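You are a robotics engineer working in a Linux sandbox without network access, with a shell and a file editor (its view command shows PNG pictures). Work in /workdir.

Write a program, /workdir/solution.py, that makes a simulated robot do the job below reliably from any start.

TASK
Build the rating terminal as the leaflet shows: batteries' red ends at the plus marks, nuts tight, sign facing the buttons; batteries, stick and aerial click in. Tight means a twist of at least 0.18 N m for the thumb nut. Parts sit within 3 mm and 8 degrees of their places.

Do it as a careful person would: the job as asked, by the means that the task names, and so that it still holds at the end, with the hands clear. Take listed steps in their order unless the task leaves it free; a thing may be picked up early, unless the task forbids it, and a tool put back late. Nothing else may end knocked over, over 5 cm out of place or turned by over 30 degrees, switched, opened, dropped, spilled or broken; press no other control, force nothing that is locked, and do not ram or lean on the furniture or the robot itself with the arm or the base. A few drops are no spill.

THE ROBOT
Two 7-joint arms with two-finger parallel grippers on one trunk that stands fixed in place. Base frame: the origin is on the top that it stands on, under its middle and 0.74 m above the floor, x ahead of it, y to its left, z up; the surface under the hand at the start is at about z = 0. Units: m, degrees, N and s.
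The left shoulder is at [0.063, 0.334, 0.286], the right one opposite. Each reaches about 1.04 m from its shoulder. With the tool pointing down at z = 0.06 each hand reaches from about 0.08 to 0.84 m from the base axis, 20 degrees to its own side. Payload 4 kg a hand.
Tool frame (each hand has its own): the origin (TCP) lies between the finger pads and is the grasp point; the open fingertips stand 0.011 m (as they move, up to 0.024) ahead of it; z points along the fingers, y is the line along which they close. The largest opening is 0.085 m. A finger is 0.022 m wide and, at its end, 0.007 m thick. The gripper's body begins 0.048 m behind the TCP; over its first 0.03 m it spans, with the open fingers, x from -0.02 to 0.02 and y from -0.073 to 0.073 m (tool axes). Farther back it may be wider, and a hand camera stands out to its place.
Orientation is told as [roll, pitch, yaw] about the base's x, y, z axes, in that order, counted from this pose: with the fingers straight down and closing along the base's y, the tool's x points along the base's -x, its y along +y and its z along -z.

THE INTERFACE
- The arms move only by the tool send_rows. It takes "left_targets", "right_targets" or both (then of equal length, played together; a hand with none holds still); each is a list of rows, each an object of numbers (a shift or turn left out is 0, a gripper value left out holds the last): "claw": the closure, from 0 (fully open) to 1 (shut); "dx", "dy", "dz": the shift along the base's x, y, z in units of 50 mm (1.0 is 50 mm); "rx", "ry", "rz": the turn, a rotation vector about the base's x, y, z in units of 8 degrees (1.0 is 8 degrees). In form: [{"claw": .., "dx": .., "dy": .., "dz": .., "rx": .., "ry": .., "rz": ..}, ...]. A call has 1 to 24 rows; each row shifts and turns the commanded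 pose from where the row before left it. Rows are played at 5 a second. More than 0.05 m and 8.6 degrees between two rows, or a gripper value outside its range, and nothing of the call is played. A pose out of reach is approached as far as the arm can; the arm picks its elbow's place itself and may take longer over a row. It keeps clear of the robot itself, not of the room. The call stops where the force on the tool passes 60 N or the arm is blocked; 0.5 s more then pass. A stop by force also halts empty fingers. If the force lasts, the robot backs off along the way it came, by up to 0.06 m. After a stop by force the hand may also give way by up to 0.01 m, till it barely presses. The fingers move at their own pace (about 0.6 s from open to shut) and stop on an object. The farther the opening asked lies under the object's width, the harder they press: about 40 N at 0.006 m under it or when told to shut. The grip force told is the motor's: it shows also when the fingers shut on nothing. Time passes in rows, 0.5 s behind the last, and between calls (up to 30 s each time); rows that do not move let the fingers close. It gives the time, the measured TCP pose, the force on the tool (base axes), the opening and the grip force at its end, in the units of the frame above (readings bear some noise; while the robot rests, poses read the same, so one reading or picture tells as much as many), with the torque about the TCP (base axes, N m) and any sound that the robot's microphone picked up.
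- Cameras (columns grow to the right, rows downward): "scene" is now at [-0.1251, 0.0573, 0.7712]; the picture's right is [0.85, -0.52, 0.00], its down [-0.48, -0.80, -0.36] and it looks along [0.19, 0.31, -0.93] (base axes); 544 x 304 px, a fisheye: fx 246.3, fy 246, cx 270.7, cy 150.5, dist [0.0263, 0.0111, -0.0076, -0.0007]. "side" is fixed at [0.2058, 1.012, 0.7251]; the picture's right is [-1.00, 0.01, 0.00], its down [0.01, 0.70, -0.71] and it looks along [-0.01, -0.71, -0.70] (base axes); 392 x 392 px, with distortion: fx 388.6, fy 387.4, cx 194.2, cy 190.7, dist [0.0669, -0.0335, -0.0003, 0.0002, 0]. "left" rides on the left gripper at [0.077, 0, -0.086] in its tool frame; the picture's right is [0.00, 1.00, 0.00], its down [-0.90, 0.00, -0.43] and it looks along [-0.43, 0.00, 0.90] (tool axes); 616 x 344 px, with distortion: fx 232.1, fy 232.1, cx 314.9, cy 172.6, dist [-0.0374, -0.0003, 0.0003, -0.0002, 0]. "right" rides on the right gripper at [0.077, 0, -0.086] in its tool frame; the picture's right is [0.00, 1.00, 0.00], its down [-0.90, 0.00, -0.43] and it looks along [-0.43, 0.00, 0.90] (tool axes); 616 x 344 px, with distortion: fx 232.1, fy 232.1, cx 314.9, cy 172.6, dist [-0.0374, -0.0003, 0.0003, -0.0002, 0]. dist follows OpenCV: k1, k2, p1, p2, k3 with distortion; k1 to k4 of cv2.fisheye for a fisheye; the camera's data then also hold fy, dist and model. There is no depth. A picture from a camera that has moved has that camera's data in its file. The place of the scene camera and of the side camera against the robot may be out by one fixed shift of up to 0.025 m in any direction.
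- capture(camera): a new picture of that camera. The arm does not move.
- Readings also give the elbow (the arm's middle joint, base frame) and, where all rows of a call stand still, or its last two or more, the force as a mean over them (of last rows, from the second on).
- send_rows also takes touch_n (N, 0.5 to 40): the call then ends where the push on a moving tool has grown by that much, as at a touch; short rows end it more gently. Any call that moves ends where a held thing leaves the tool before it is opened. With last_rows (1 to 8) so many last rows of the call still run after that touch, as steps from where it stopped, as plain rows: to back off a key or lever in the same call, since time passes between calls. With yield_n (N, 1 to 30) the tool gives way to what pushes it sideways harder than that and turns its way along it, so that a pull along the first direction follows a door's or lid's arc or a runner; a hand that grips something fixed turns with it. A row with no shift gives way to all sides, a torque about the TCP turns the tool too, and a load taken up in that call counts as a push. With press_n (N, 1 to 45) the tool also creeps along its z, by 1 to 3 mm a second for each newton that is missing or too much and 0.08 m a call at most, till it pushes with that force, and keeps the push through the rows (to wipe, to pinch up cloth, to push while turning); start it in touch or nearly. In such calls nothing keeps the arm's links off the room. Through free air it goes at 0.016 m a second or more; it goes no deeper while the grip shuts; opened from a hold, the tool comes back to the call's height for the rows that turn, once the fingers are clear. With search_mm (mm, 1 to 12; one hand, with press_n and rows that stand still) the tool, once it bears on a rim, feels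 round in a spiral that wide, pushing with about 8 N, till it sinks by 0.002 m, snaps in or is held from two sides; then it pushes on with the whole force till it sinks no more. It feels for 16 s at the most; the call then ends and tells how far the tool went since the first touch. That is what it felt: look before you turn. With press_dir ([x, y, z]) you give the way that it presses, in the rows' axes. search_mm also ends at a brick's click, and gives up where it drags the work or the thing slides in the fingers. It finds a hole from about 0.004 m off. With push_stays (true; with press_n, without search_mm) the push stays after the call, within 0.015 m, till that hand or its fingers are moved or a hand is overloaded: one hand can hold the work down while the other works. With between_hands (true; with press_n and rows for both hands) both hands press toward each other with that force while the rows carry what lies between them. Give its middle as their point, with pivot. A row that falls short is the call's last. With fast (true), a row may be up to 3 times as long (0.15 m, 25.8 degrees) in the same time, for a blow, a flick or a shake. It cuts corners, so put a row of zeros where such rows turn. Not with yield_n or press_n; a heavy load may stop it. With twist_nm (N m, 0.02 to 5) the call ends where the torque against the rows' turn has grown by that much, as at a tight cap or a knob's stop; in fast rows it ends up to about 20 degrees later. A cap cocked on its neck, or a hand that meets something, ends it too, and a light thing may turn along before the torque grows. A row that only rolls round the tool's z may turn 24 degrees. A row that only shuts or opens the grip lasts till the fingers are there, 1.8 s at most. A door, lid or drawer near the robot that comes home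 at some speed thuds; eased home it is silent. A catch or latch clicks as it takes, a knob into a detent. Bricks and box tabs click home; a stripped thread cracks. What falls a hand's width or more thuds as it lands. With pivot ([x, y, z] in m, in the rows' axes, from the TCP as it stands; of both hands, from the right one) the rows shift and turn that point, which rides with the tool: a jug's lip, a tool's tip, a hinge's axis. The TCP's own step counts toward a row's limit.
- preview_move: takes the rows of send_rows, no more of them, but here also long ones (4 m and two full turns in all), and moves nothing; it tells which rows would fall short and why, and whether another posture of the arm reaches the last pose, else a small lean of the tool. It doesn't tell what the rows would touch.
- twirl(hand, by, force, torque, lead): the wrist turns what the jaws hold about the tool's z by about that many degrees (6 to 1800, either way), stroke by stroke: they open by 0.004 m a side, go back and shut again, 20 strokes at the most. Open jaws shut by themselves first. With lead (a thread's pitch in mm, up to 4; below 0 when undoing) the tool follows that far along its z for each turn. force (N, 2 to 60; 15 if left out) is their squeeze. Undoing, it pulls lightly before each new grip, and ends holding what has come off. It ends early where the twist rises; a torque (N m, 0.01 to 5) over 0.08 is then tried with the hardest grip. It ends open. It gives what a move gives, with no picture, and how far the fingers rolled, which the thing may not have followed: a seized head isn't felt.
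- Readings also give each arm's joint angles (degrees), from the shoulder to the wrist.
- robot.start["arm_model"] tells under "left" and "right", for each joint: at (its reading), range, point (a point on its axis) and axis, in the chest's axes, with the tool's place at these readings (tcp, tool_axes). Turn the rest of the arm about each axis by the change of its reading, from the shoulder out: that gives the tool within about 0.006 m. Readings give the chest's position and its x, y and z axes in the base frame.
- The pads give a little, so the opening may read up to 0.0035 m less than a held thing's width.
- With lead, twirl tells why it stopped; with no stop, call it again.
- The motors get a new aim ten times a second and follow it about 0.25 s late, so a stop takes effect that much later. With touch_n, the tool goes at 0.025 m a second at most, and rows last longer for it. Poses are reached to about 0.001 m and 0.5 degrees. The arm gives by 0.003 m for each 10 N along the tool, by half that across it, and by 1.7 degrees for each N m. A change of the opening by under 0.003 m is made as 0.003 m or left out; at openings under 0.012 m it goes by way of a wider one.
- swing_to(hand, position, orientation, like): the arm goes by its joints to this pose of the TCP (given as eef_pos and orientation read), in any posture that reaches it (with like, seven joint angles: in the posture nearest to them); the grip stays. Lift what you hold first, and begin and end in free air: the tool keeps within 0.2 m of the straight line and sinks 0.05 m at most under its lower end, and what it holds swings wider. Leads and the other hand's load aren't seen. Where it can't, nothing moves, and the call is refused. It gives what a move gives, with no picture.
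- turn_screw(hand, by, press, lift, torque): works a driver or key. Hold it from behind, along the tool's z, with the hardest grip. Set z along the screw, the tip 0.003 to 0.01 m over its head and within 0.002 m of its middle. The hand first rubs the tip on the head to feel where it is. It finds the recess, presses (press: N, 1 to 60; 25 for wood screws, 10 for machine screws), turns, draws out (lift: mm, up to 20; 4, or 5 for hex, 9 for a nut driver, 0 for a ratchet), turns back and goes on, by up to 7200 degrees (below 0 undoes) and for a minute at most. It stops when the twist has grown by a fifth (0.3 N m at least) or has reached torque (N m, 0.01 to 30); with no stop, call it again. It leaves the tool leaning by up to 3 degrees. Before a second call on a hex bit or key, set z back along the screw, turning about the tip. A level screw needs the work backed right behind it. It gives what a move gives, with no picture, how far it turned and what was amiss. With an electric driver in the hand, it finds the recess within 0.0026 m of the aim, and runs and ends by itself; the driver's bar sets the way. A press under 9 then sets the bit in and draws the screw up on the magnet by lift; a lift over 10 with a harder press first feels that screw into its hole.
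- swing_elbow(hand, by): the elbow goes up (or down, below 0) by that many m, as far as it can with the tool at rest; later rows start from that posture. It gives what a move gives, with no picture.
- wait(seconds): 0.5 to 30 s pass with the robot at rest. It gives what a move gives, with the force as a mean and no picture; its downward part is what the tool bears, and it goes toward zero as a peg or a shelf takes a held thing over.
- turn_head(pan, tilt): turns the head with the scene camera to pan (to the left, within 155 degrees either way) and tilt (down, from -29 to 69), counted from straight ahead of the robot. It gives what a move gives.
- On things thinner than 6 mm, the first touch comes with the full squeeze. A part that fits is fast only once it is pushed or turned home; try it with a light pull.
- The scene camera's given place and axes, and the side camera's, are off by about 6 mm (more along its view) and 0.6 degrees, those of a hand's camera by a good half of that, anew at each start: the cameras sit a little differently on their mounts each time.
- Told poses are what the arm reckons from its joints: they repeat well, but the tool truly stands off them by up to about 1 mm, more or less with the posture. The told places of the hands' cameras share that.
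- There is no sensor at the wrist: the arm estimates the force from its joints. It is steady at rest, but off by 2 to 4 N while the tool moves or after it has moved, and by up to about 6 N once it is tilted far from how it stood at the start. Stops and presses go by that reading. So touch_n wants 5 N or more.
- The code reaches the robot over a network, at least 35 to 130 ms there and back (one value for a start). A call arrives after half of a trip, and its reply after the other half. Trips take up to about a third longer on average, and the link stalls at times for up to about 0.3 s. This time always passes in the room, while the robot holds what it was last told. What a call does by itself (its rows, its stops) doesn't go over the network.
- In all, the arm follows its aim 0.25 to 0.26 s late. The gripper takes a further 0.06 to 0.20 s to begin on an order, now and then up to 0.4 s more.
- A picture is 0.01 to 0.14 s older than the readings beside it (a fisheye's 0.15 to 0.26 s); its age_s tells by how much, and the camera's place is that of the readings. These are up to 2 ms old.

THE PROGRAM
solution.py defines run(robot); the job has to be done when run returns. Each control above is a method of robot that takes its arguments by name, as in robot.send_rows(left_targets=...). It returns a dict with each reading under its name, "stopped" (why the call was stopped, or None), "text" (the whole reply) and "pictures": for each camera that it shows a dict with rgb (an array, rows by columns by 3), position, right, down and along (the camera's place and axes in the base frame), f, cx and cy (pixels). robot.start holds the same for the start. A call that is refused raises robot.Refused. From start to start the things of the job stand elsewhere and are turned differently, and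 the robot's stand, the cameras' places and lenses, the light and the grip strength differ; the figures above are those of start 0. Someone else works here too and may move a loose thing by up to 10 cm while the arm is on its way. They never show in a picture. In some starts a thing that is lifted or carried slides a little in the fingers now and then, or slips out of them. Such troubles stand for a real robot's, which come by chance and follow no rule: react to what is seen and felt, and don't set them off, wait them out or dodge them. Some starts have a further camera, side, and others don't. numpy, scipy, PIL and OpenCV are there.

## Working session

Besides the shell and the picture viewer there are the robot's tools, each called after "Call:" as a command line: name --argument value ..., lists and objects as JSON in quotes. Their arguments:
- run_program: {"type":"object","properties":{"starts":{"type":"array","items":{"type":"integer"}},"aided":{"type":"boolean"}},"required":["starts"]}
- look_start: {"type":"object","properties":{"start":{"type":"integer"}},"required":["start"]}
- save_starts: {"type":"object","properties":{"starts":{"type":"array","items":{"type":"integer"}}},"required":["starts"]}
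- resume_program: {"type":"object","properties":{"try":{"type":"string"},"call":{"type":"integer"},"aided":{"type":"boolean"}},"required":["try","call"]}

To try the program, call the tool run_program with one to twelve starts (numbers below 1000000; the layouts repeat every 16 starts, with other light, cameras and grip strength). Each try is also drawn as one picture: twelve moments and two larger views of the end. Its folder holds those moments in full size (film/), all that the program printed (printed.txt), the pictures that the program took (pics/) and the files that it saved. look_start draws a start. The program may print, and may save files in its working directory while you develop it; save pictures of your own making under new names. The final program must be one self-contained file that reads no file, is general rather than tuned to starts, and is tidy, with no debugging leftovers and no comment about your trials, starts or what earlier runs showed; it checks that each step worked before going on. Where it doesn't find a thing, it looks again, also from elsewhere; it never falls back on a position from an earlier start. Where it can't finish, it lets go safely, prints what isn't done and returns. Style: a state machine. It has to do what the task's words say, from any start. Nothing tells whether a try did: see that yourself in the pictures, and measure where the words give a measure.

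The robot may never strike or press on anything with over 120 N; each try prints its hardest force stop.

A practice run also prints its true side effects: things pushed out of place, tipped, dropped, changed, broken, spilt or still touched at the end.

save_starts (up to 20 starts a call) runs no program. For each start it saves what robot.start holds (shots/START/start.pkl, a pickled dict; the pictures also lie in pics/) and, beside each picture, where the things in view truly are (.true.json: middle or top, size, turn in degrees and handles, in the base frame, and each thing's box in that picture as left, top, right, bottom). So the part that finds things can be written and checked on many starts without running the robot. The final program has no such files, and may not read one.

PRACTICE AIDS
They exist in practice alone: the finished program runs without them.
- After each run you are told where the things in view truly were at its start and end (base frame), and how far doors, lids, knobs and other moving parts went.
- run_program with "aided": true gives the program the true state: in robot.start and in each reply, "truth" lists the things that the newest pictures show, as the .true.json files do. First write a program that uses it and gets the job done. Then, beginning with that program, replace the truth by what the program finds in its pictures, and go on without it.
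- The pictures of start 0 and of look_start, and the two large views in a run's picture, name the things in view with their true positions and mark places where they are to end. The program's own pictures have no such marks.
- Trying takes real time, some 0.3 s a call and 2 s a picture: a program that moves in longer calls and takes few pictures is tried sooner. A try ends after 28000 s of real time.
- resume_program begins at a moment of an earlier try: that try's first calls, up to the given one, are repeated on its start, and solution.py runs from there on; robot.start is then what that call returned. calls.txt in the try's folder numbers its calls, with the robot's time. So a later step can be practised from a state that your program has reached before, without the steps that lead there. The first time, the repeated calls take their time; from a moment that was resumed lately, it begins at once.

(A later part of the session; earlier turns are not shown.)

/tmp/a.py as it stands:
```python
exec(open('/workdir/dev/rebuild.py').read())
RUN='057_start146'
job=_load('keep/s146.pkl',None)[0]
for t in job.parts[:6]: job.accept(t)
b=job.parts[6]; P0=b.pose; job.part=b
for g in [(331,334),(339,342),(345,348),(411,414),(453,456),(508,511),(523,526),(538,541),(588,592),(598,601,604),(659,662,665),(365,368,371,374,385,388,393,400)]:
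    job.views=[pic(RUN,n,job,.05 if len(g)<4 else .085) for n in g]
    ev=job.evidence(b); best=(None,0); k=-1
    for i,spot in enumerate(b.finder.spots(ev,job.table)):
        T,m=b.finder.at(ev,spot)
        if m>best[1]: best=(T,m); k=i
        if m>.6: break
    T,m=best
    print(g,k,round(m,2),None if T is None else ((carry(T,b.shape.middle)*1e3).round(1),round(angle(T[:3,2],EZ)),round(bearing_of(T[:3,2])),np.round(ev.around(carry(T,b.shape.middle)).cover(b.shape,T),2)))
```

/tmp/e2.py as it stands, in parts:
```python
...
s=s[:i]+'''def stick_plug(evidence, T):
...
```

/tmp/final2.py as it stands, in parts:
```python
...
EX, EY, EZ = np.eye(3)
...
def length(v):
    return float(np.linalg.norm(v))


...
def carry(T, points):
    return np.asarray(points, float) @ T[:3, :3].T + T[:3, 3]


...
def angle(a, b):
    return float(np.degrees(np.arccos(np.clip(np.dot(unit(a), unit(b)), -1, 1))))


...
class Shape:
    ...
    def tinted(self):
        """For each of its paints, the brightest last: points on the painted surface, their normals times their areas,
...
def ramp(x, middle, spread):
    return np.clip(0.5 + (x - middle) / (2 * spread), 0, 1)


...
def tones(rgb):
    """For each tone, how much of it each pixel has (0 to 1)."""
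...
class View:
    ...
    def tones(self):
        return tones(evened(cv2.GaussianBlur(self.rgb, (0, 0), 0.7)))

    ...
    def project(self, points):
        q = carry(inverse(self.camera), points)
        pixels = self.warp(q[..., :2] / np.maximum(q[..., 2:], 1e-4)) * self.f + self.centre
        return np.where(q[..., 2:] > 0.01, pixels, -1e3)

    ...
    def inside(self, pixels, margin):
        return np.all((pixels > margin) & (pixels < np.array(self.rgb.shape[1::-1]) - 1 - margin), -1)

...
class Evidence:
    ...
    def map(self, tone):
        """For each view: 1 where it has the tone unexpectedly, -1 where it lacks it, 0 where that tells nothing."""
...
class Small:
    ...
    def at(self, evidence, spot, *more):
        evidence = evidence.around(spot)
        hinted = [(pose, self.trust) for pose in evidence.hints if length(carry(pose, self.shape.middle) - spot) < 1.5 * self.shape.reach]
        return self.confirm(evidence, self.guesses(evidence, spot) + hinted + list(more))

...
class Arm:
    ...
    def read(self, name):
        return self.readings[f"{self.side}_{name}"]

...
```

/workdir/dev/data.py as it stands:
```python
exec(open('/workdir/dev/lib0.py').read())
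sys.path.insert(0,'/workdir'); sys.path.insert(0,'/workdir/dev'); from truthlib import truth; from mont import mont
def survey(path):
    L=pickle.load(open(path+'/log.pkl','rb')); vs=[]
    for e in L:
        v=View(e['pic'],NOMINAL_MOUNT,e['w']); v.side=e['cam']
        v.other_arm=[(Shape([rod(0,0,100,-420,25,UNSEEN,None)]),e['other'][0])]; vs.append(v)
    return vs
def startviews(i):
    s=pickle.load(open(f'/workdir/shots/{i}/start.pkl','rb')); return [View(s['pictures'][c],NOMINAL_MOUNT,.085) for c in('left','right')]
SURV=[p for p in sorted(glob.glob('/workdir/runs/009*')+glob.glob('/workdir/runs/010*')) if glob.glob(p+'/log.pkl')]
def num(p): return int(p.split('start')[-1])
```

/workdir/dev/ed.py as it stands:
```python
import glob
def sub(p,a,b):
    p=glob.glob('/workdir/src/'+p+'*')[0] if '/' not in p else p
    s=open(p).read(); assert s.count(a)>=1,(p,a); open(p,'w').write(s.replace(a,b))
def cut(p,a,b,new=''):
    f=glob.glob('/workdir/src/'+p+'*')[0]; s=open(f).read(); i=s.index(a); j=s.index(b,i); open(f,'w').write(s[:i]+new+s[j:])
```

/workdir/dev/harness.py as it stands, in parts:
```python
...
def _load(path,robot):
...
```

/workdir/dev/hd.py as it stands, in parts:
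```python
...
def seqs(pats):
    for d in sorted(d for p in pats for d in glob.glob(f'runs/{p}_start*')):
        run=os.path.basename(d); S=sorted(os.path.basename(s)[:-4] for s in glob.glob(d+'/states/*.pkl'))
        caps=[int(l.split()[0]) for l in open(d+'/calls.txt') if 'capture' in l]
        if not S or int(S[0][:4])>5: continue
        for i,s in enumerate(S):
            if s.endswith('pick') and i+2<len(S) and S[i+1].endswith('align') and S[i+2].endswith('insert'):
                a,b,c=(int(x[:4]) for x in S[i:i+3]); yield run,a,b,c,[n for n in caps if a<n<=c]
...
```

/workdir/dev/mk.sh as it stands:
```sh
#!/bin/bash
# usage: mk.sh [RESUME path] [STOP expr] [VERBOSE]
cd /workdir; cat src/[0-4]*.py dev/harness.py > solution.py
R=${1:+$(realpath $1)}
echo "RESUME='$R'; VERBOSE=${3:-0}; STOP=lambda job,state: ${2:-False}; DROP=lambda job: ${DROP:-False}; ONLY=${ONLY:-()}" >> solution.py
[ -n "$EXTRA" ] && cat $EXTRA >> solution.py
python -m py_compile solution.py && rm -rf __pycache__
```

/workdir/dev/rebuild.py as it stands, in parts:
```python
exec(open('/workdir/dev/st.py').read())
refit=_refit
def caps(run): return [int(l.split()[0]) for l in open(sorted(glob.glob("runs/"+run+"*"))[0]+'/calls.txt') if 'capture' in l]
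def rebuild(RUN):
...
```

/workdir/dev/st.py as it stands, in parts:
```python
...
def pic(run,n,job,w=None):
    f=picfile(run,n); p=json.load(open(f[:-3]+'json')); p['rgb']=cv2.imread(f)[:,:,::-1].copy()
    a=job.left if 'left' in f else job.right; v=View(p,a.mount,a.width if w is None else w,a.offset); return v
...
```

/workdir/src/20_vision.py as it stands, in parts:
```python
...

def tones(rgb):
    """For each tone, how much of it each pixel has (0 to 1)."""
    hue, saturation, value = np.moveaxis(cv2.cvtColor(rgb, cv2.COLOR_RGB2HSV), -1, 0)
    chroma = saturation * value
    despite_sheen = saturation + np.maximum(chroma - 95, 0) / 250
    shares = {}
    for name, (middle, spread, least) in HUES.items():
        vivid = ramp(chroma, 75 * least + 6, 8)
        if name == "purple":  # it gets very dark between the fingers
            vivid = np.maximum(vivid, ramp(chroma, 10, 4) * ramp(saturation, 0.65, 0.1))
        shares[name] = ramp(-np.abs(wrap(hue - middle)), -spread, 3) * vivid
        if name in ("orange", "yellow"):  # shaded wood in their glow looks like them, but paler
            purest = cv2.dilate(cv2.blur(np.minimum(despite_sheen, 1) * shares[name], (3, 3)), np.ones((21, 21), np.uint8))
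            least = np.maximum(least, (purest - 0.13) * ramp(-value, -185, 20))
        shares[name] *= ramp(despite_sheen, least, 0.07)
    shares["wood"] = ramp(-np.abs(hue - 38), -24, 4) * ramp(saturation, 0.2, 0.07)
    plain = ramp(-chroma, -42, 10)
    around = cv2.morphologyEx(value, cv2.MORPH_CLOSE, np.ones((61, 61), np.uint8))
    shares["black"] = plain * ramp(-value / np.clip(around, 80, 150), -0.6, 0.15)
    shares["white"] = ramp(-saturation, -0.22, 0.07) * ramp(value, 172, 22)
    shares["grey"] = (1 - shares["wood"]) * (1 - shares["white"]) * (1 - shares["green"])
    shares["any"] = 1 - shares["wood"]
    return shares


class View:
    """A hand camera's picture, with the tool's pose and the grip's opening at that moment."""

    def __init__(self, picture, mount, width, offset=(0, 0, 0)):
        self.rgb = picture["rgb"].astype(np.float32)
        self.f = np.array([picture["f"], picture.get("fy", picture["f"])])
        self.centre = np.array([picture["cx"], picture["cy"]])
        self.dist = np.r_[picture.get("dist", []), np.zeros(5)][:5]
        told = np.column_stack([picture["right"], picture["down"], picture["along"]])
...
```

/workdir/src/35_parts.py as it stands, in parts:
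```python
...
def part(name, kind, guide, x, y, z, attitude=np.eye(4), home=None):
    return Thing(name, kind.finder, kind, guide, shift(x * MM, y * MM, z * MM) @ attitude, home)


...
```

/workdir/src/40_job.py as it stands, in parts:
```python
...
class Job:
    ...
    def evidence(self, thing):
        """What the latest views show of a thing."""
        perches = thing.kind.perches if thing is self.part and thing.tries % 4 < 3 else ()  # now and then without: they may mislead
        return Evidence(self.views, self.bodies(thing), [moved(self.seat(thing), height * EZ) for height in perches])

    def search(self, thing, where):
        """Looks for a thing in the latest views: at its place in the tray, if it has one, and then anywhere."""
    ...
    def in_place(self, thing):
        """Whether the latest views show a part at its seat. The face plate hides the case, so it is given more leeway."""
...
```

View /tmp/t.png

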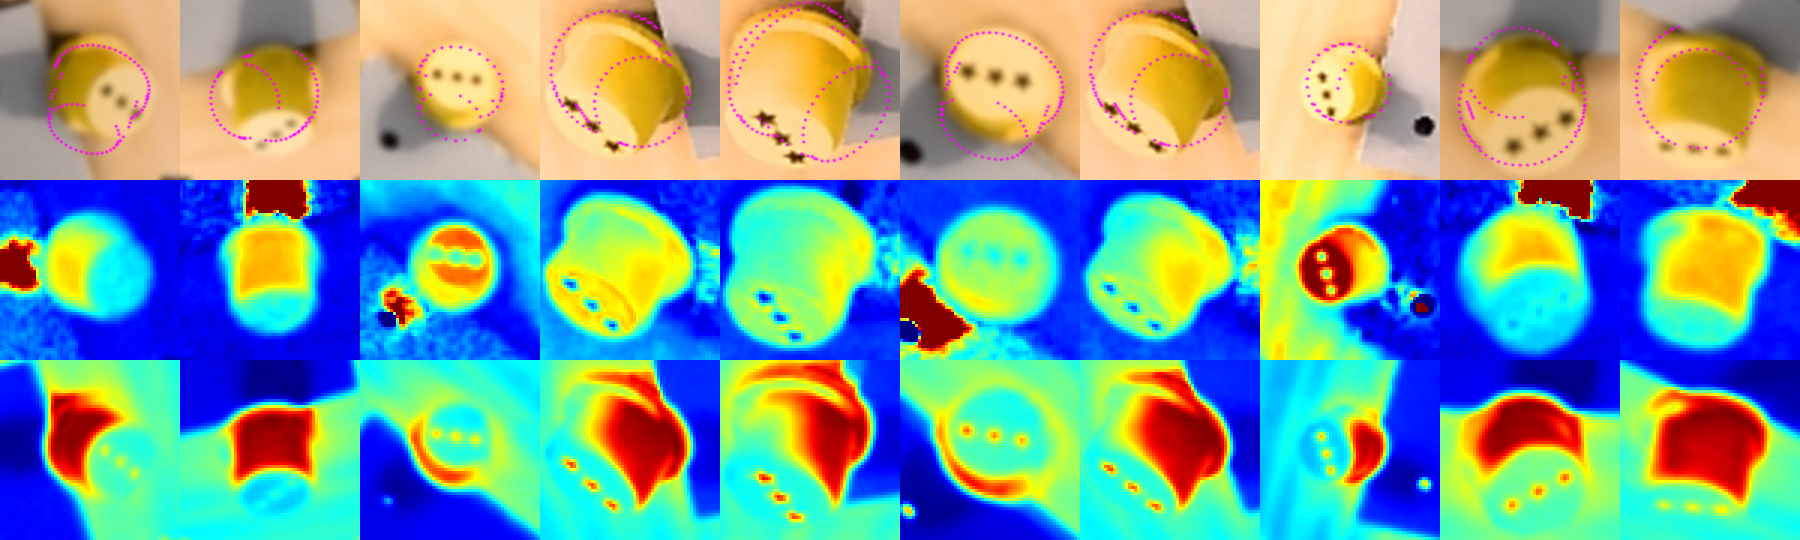

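```bash
cd /workdir; cp -r src /tmp/src_bak19; python - <<'E'
exec(open('dev/ed.py').read())
sub('20','''    shares["wood"] = ramp(-np.abs(hue - 38), -24, 4) * ramp(saturation, 0.2, 0.07)
''','''    shares["wood"] = wood = ramp(-np.abs(hue - 38), -24, 4) * ramp(saturation, 0.2, 0.07)
    yellower = hue - cv2.blur(hue * wood, (81, 81)) / (cv2.blur(wood, (81, 81)) + 1e-3)
    beside = cv2.dilate(cv2.blur(shares["yellow"], (3, 3)), np.ones((41, 41), np.uint8))
    glare = beside * wood * ramp(yellower, 3.5, 1.5) * ramp(value, 195, 15)  # strong light makes yellow paint as pale as the wood
    shares["yellow"] = np.maximum(shares["yellow"], glare)
''')
E
python /tmp/a.py; cat > /tmp/c.py <<'E'
exec(open('/workdir/dev/rebuild.py').read())
RUN='057_start146'
job=_load('keep/s146.pkl',None)[0]
b=job.parts[6]
rows=[]
for n in [c for c in caps(RUN) if 330<c<680]:
    v=pic(RUN,n,job,.05); c=v.project(b.centre)
    if not v.inside(c,25) or length(v.eye-b.centre)>.33: continue
    cut=lambda im: cv2.resize(cv2.getRectSubPix(np.ascontiguousarray(im,np.float32),(75,75),tuple(map(float,c))),None,fx=1.5,fy=1.5,interpolation=cv2.INTER_NEAREST)
    g=lambda t:np.repeat(v.tones[t][...,None]*255,3,2)
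    im=np.vstack([cut(v.rgb[...,::-1]),cut(g('yellow'))]).clip(0,255).astype(np.uint8); rows.append(im)
rows=rows[:24]; rows+=[rows[0]*0]*(-len(rows)%12)
cv2.imwrite('/tmp/t.png',np.vstack([np.hstack(rows[i:i+12]) for i in range(0,len(rows),12)]))
E
python /tmp/c.py
```

```text
(331, 334) 1 0.6 (array([ 195.8, -249.4,   15.1]), 26, -176, array([   0.76, 1423.97]))
(339, 342) 0 0.54 (array([ 195.4, -250.5,   15.1]), 26, 178, array([  0.69, 843.56]))
(345, 348) 2 0.59 (array([ 195.7, -249.7,   15.1]), 26, -175, array([   0.76, 1476.9 ]))
(411, 414) 1 0.5 (array([ 195.4, -249.4,   15.1]), 26, 175, array([   0.56, 2000.96]))
(453, 456) 0 0.49 (array([ 196. , -249.8,   15.1]), 26, 179, array([   0.63, 1374.87]))
(508, 511) 0 0.46 (array([ 195.5, -247.3,   15.1]), 26, -178, array([   0.45, 1638.98]))
(523, 526) 0 0.61 (array([ 196.5, -250.4,   15.1]), 26, -180, array([  0.74, 876.38]))
(538, 541) 1 0.55 (array([ 195.9, -249.6,   15.1]), 26, -175, array([   0.67, 1311.53]))
(588, 592) 0 0.49 (array([ 195.9, -248.7,   15.6]), 15, 145, array([   0.56, 1115.65]))
(598, 601, 604) 0 0.54 (array([ 195.8, -249.8,   15.1]), 26, -179, array([   0.65, 1865.31]))
(659, 662, 665) 2 0.56 (array([ 197.3, -247.8,   15.1]), 28, 70, array([   0.68, 2383.96]))
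(365, 368, 371, 374, 385, 388, 393, 400) 0 0.68 (array([ 197.8, -250.1,   15. ]), 27, -180, array([  0.79, 865.5 ]))
```

View /tmp/t.png

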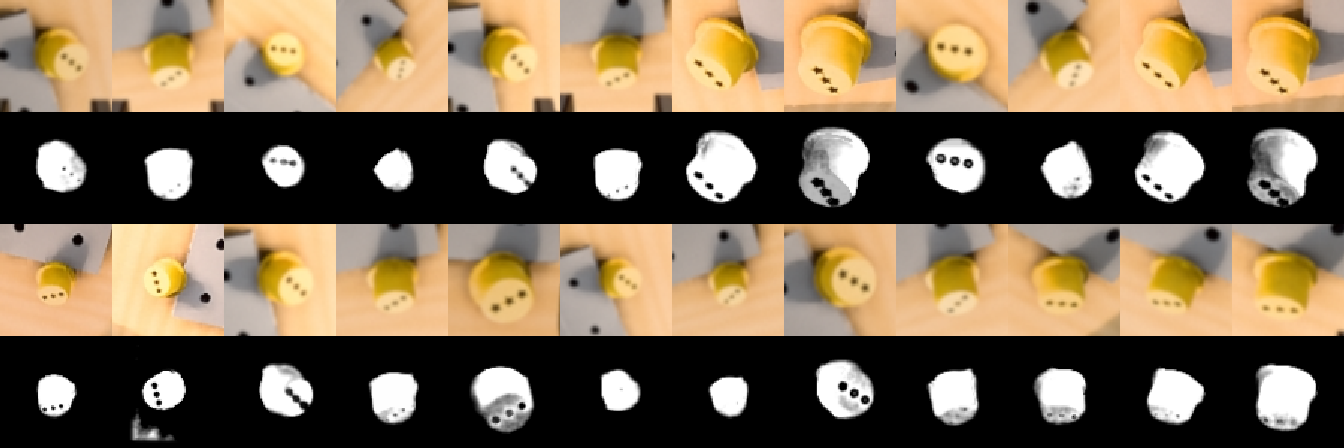

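```bash
cd /workdir; python - <<'E'
exec(open('dev/ed.py').read())
cut('20','    shares["wood"] = wood =','    plain = ramp','''    shares["wood"] = ramp(-np.abs(hue - 38), -24, 4) * ramp(saturation, 0.2, 0.07)
    pale = shares["wood"] * ramp(-saturation, -0.6, 0.05)
    hues, weights = (cv2.blur(image, (81, 81)) + image.mean() / 2 + 1e-6 for image in (hue * pale, pale))
    glare = shares["wood"] * ramp(hue - hues / weights, 3.5, 1.5) * ramp(value, 195, 15)  # yellow paint in it is as pale as the wood
    shares["yellow"] = np.maximum(shares["yellow"], glare * cv2.dilate(cv2.blur(shares["yellow"], (3, 3)), np.ones((41, 41), np.uint8)))
''')
E
awk 'length>140' src/*.py; python /tmp/a.py; cat > /tmp/d.py <<'E'
exec(open('/workdir/dev/st.py').read())
refit=_refit
new=tones; s=open('/tmp/src_bak19/20_vision.py').read(); ns=dict(globals()); exec(s[s.index('def tones'):s.index('class View')],ns); old=ns['tones']
import sys
for d in sorted(glob.glob('runs/04[67]_*')+glob.glob('runs/054_*'))[int(os.environ['K'])::2]:
    run=d[5:]; out=[]
    S=sorted(glob.glob(d+'/states/*.pkl')); did=set()
    for f in S:
        name=f.split('_')[-1][:-4]
        if name not in('pick','choose') : continue
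        n=int(os.path.basename(f)[:4])
        if n<200 and did: continue
        job=_load(f,None)[0]
        if job.part is None:
            if 'survey' in did or not job.views: continue
            did.add('survey'); b=job.parts[6]; r=[]
            for tones in (old,new):
                for v in job.views: v.__dict__.pop('tones',None)
                T=job.search(b,job.table); r.append(None if T is None else carry(T,b.shape.middle))
            out.append(('S',None if r[0] is None or r[1] is None else round(length(r[0]-r[1])*1e3,1),r[0] is not None,r[1] is not None)); continue
        if job.part.name!='yellow button':
            if job.parts.index(job.part)>6: break
            continue
        b=job.part; r=[]
        if name=='pick':
            for tones in (old,new):
                for v in job.views: v.__dict__.pop('tones',None)
                T,m=b.finder.at(job.evidence(b),carry(b.pose,b.shape.tinted[-1][1].mean(0))); r.append((carry(T,b.shape.middle),T[:3,2],m) if T is not None else (np.zeros(3),EZ,0))
            out.append(f'P d{length(r[0][0]-r[1][0])*1e3:.1f} a{angle(r[0][1],r[1][1]):.0f} {r[0][2]:.2f}>{r[1][2]:.2f}')
        elif b.fitted:
            for tones in (old,new):
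                for v in job.views: v.__dict__.pop('tones',None)
                r.append(bool(job.in_place(b)))
            out.append(f'I {r}')
    print(run[4:],*out,flush=True)
E
(K=0 OMP_NUM_THREADS=1 python /tmp/d.py > /tmp/d0.txt 2>&1 &  K=1 OMP_NUM_THREADS=1 python /tmp/d.py > /tmp/d1.txt 2>&1; wait); cat /tmp/d0.txt /tmp/d1.txt
```

```text
(331, 334) 0 0.62 (array([ 195.8, -249.4,   15.1]), 26, -176, array([   0.81, 1507.1 ]))
(339, 342) 0 0.55 (array([ 195.4, -250.5,   15.1]), 26, 178, array([  0.7 , 859.31]))
(345, 348) 0 0.62 (array([ 195.7, -249.7,   15.1]), 26, -175, array([   0.81, 1584.36]))
(411, 414) 0 0.53 (array([ 195.4, -249.4,   15.1]), 26, 175, array([   0.63, 2253.96]))
(453, 456) 0 0.52 (array([ 195.9, -249.9,   15.1]), 26, 179, array([   0.68, 1482.14]))
(508, 511) 2 0.53 (array([ 195.2, -249. ,   15.1]), 25, 176, array([   0.6 , 2150.62]))
(523, 526) 0 0.62 (array([ 196.5, -250.4,   15.1]), 26, -180, array([  0.76, 901.95]))
(538, 541) 3 0.59 (array([ 195.8, -249.5,   15.1]), 26, -175, array([   0.75, 1478.36]))
(588, 592) 1 0.59 (array([ 196.4, -249. ,   15.4]), 14, -152, array([   0.74, 1500.86]))
(598, 601, 604) 0 0.6 (array([ 195.7, -249.7,   15.1]), 25, -179, array([   0.76, 2193.89]))
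(659, 662, 665) 0 0.64 (array([ 196.1, -249.6,   15.1]), 26, 177, array([   0.85, 3228.14]))
(365, 368, 371, 374, 385, 388, 393, 400) 0 0.68 (array([ 197.8, -250.1,   15. ]), 27, -180, array([  0.79, 870.07]))
start100 ('S', 0.0, True, True) P d0.0 a0 0.57>0.73 I [False, True]
start103 ('S', 0.0, True, True) P d0.0 a0 0.82>0.82 I [True, True]
start89 ('S', 0.0, True, True) P d0.0 a0 0.89>0.89 I [True, True]
start92 ('S', 0.0, True, True) P d0.1 a0 0.62>0.72 I [True, True]
start96 ('S', 0.0, True, True) P d0.0 a0 0.88>0.88 I [True, True]
start98 ('S', 0.2, True, True) P d0.0 a0 0.81>0.81 I [True, True]
start101 ('S', 0.0, True, True) P d0.0 a0 0.64>0.71 I [True, True]
start105 ('S', 0.0, True, True) P d0.0 a0 0.91>0.91 I [True, True]
start107 ('S', 0.0, True, True) P d0.0 a0 0.88>0.88 I [True, True]
start109 ('S', 0.0, True, True) P d0.0 a0 0.91>0.91 I [True, True]
start111 ('S', 0.0, True, True) P d0.0 a0 0.77>0.78 I [True, True]
start122 ('S', 0.0, True, True) P d0.0 a0 0.91>0.91 I [True, True]
start127 ('S', 0.0, True, True) P d0.0 a0 0.74>0.75 I [True, True]
start129 ('S', 0.0, True, True) P d0.0 a0 0.93>0.93 I [True, True]
start131 ('S', 0.0, True, True) P d0.0 a0 0.75>0.81 I [True, True]
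start133 ('S', 0.0, True, True) P d0.0 a0 0.76>0.78 I [True, True]
start135 ('S', 0.0, True, True) P d0.0 a0 0.78>0.80 I [True, True]
start137 ('S', 0.0, True, True) P d0.0 a0 0.89>0.89 I [True, True]
start102 ('S', 0.0, True, True) P d0.0 a0 0.79>0.82 I [True, True]
start88 ('S', 0.0, True, True) P d0.0 a0 0.88>0.88 I [True, True]
start90 ('S', 0.0, True, True)
start95 ('S', 0.0, True, True) P d0.0 a0 0.91>0.91 I [True, True]
start97 ('S', 0.0, True, True) P d0.0 a0 0.91>0.91 I [True, True]
start99 ('S', 0.0, True, True) P d0.3 a1 0.80>0.81 I [True, True]
start104 ('S', 0.0, True, True) P d0.0 a0 0.91>0.91 I [True, True]
start106 ('S', 0.0, True, True) P d0.0 a0 0.92>0.92 I [True, True]
start108 ('S', 0.0, True, True) P d0.0 a0 0.64>0.75 I [True, True]
start110 ('S', 0.0, True, True) P d0.0 a0 0.88>0.88 I [True, True]
start116 ('S', 0.0, True, True) P d0.1 a0 0.76>0.78 I [True, True]
start124 ('S', 0.0, True, True) P d0.0 a0 0.65>0.74 I [True, True]
start128 ('S', 0.0, True, True) P d0.0 a0 0.89>0.89 I [True, True]
start130 ('S', 0.0, True, True) P d0.0 a0 0.84>0.84 I [True, True]
start132 ('S', 0.0, True, True) P d0.1 a0 0.81>0.82 I [True, True]
start134 ('S', 0.1, True, True) P d0.0 a0 0.71>0.74 I [True, True]
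start136 ('S', 0.0, True, True) P d0.0 a0 0.91>0.91 I [True, True]
start138 ('S', 0.2, True, True) P d0.0 a0 0.92>0.92 I [True, True]
```

```bash
cd /workdir; cp -r src /tmp/src_bak20; cat > dev/margins.py <<'E'
exec(open('/workdir/dev/st.py').read())
refit=_refit
for d in sorted(sum((glob.glob('runs/'+r+'_*') for r in os.environ['R'].split()),[])):
    out=[]
    for f in sorted(glob.glob(d+'/states/*_pick.pkl')):
        job=_load(f,None)[0]; b=job.part
        if not isinstance(b.finder,Small): continue
        T,m=b.finder.at(job.evidence(b),carry(b.pose,b.shape.tinted[-1][1].mean(0)),(b.pose,.93))
        if m<.62: out.append(f'{b.name.split()[0]}@{os.path.basename(f)[:4]}:{m:.2f}')
    print(d[5:],*out,flush=True)
E
R="046 047 054" OMP_NUM_THREADS=1 nice -n 19 python dev/margins.py > /tmp/margins.txt 2>&1 &
bash dev/mk.sh; tail -1 solution.py
```

```text
RESUME=''; VERBOSE=0; STOP=lambda job,state: False; DROP=lambda job: False; ONLY=()
```

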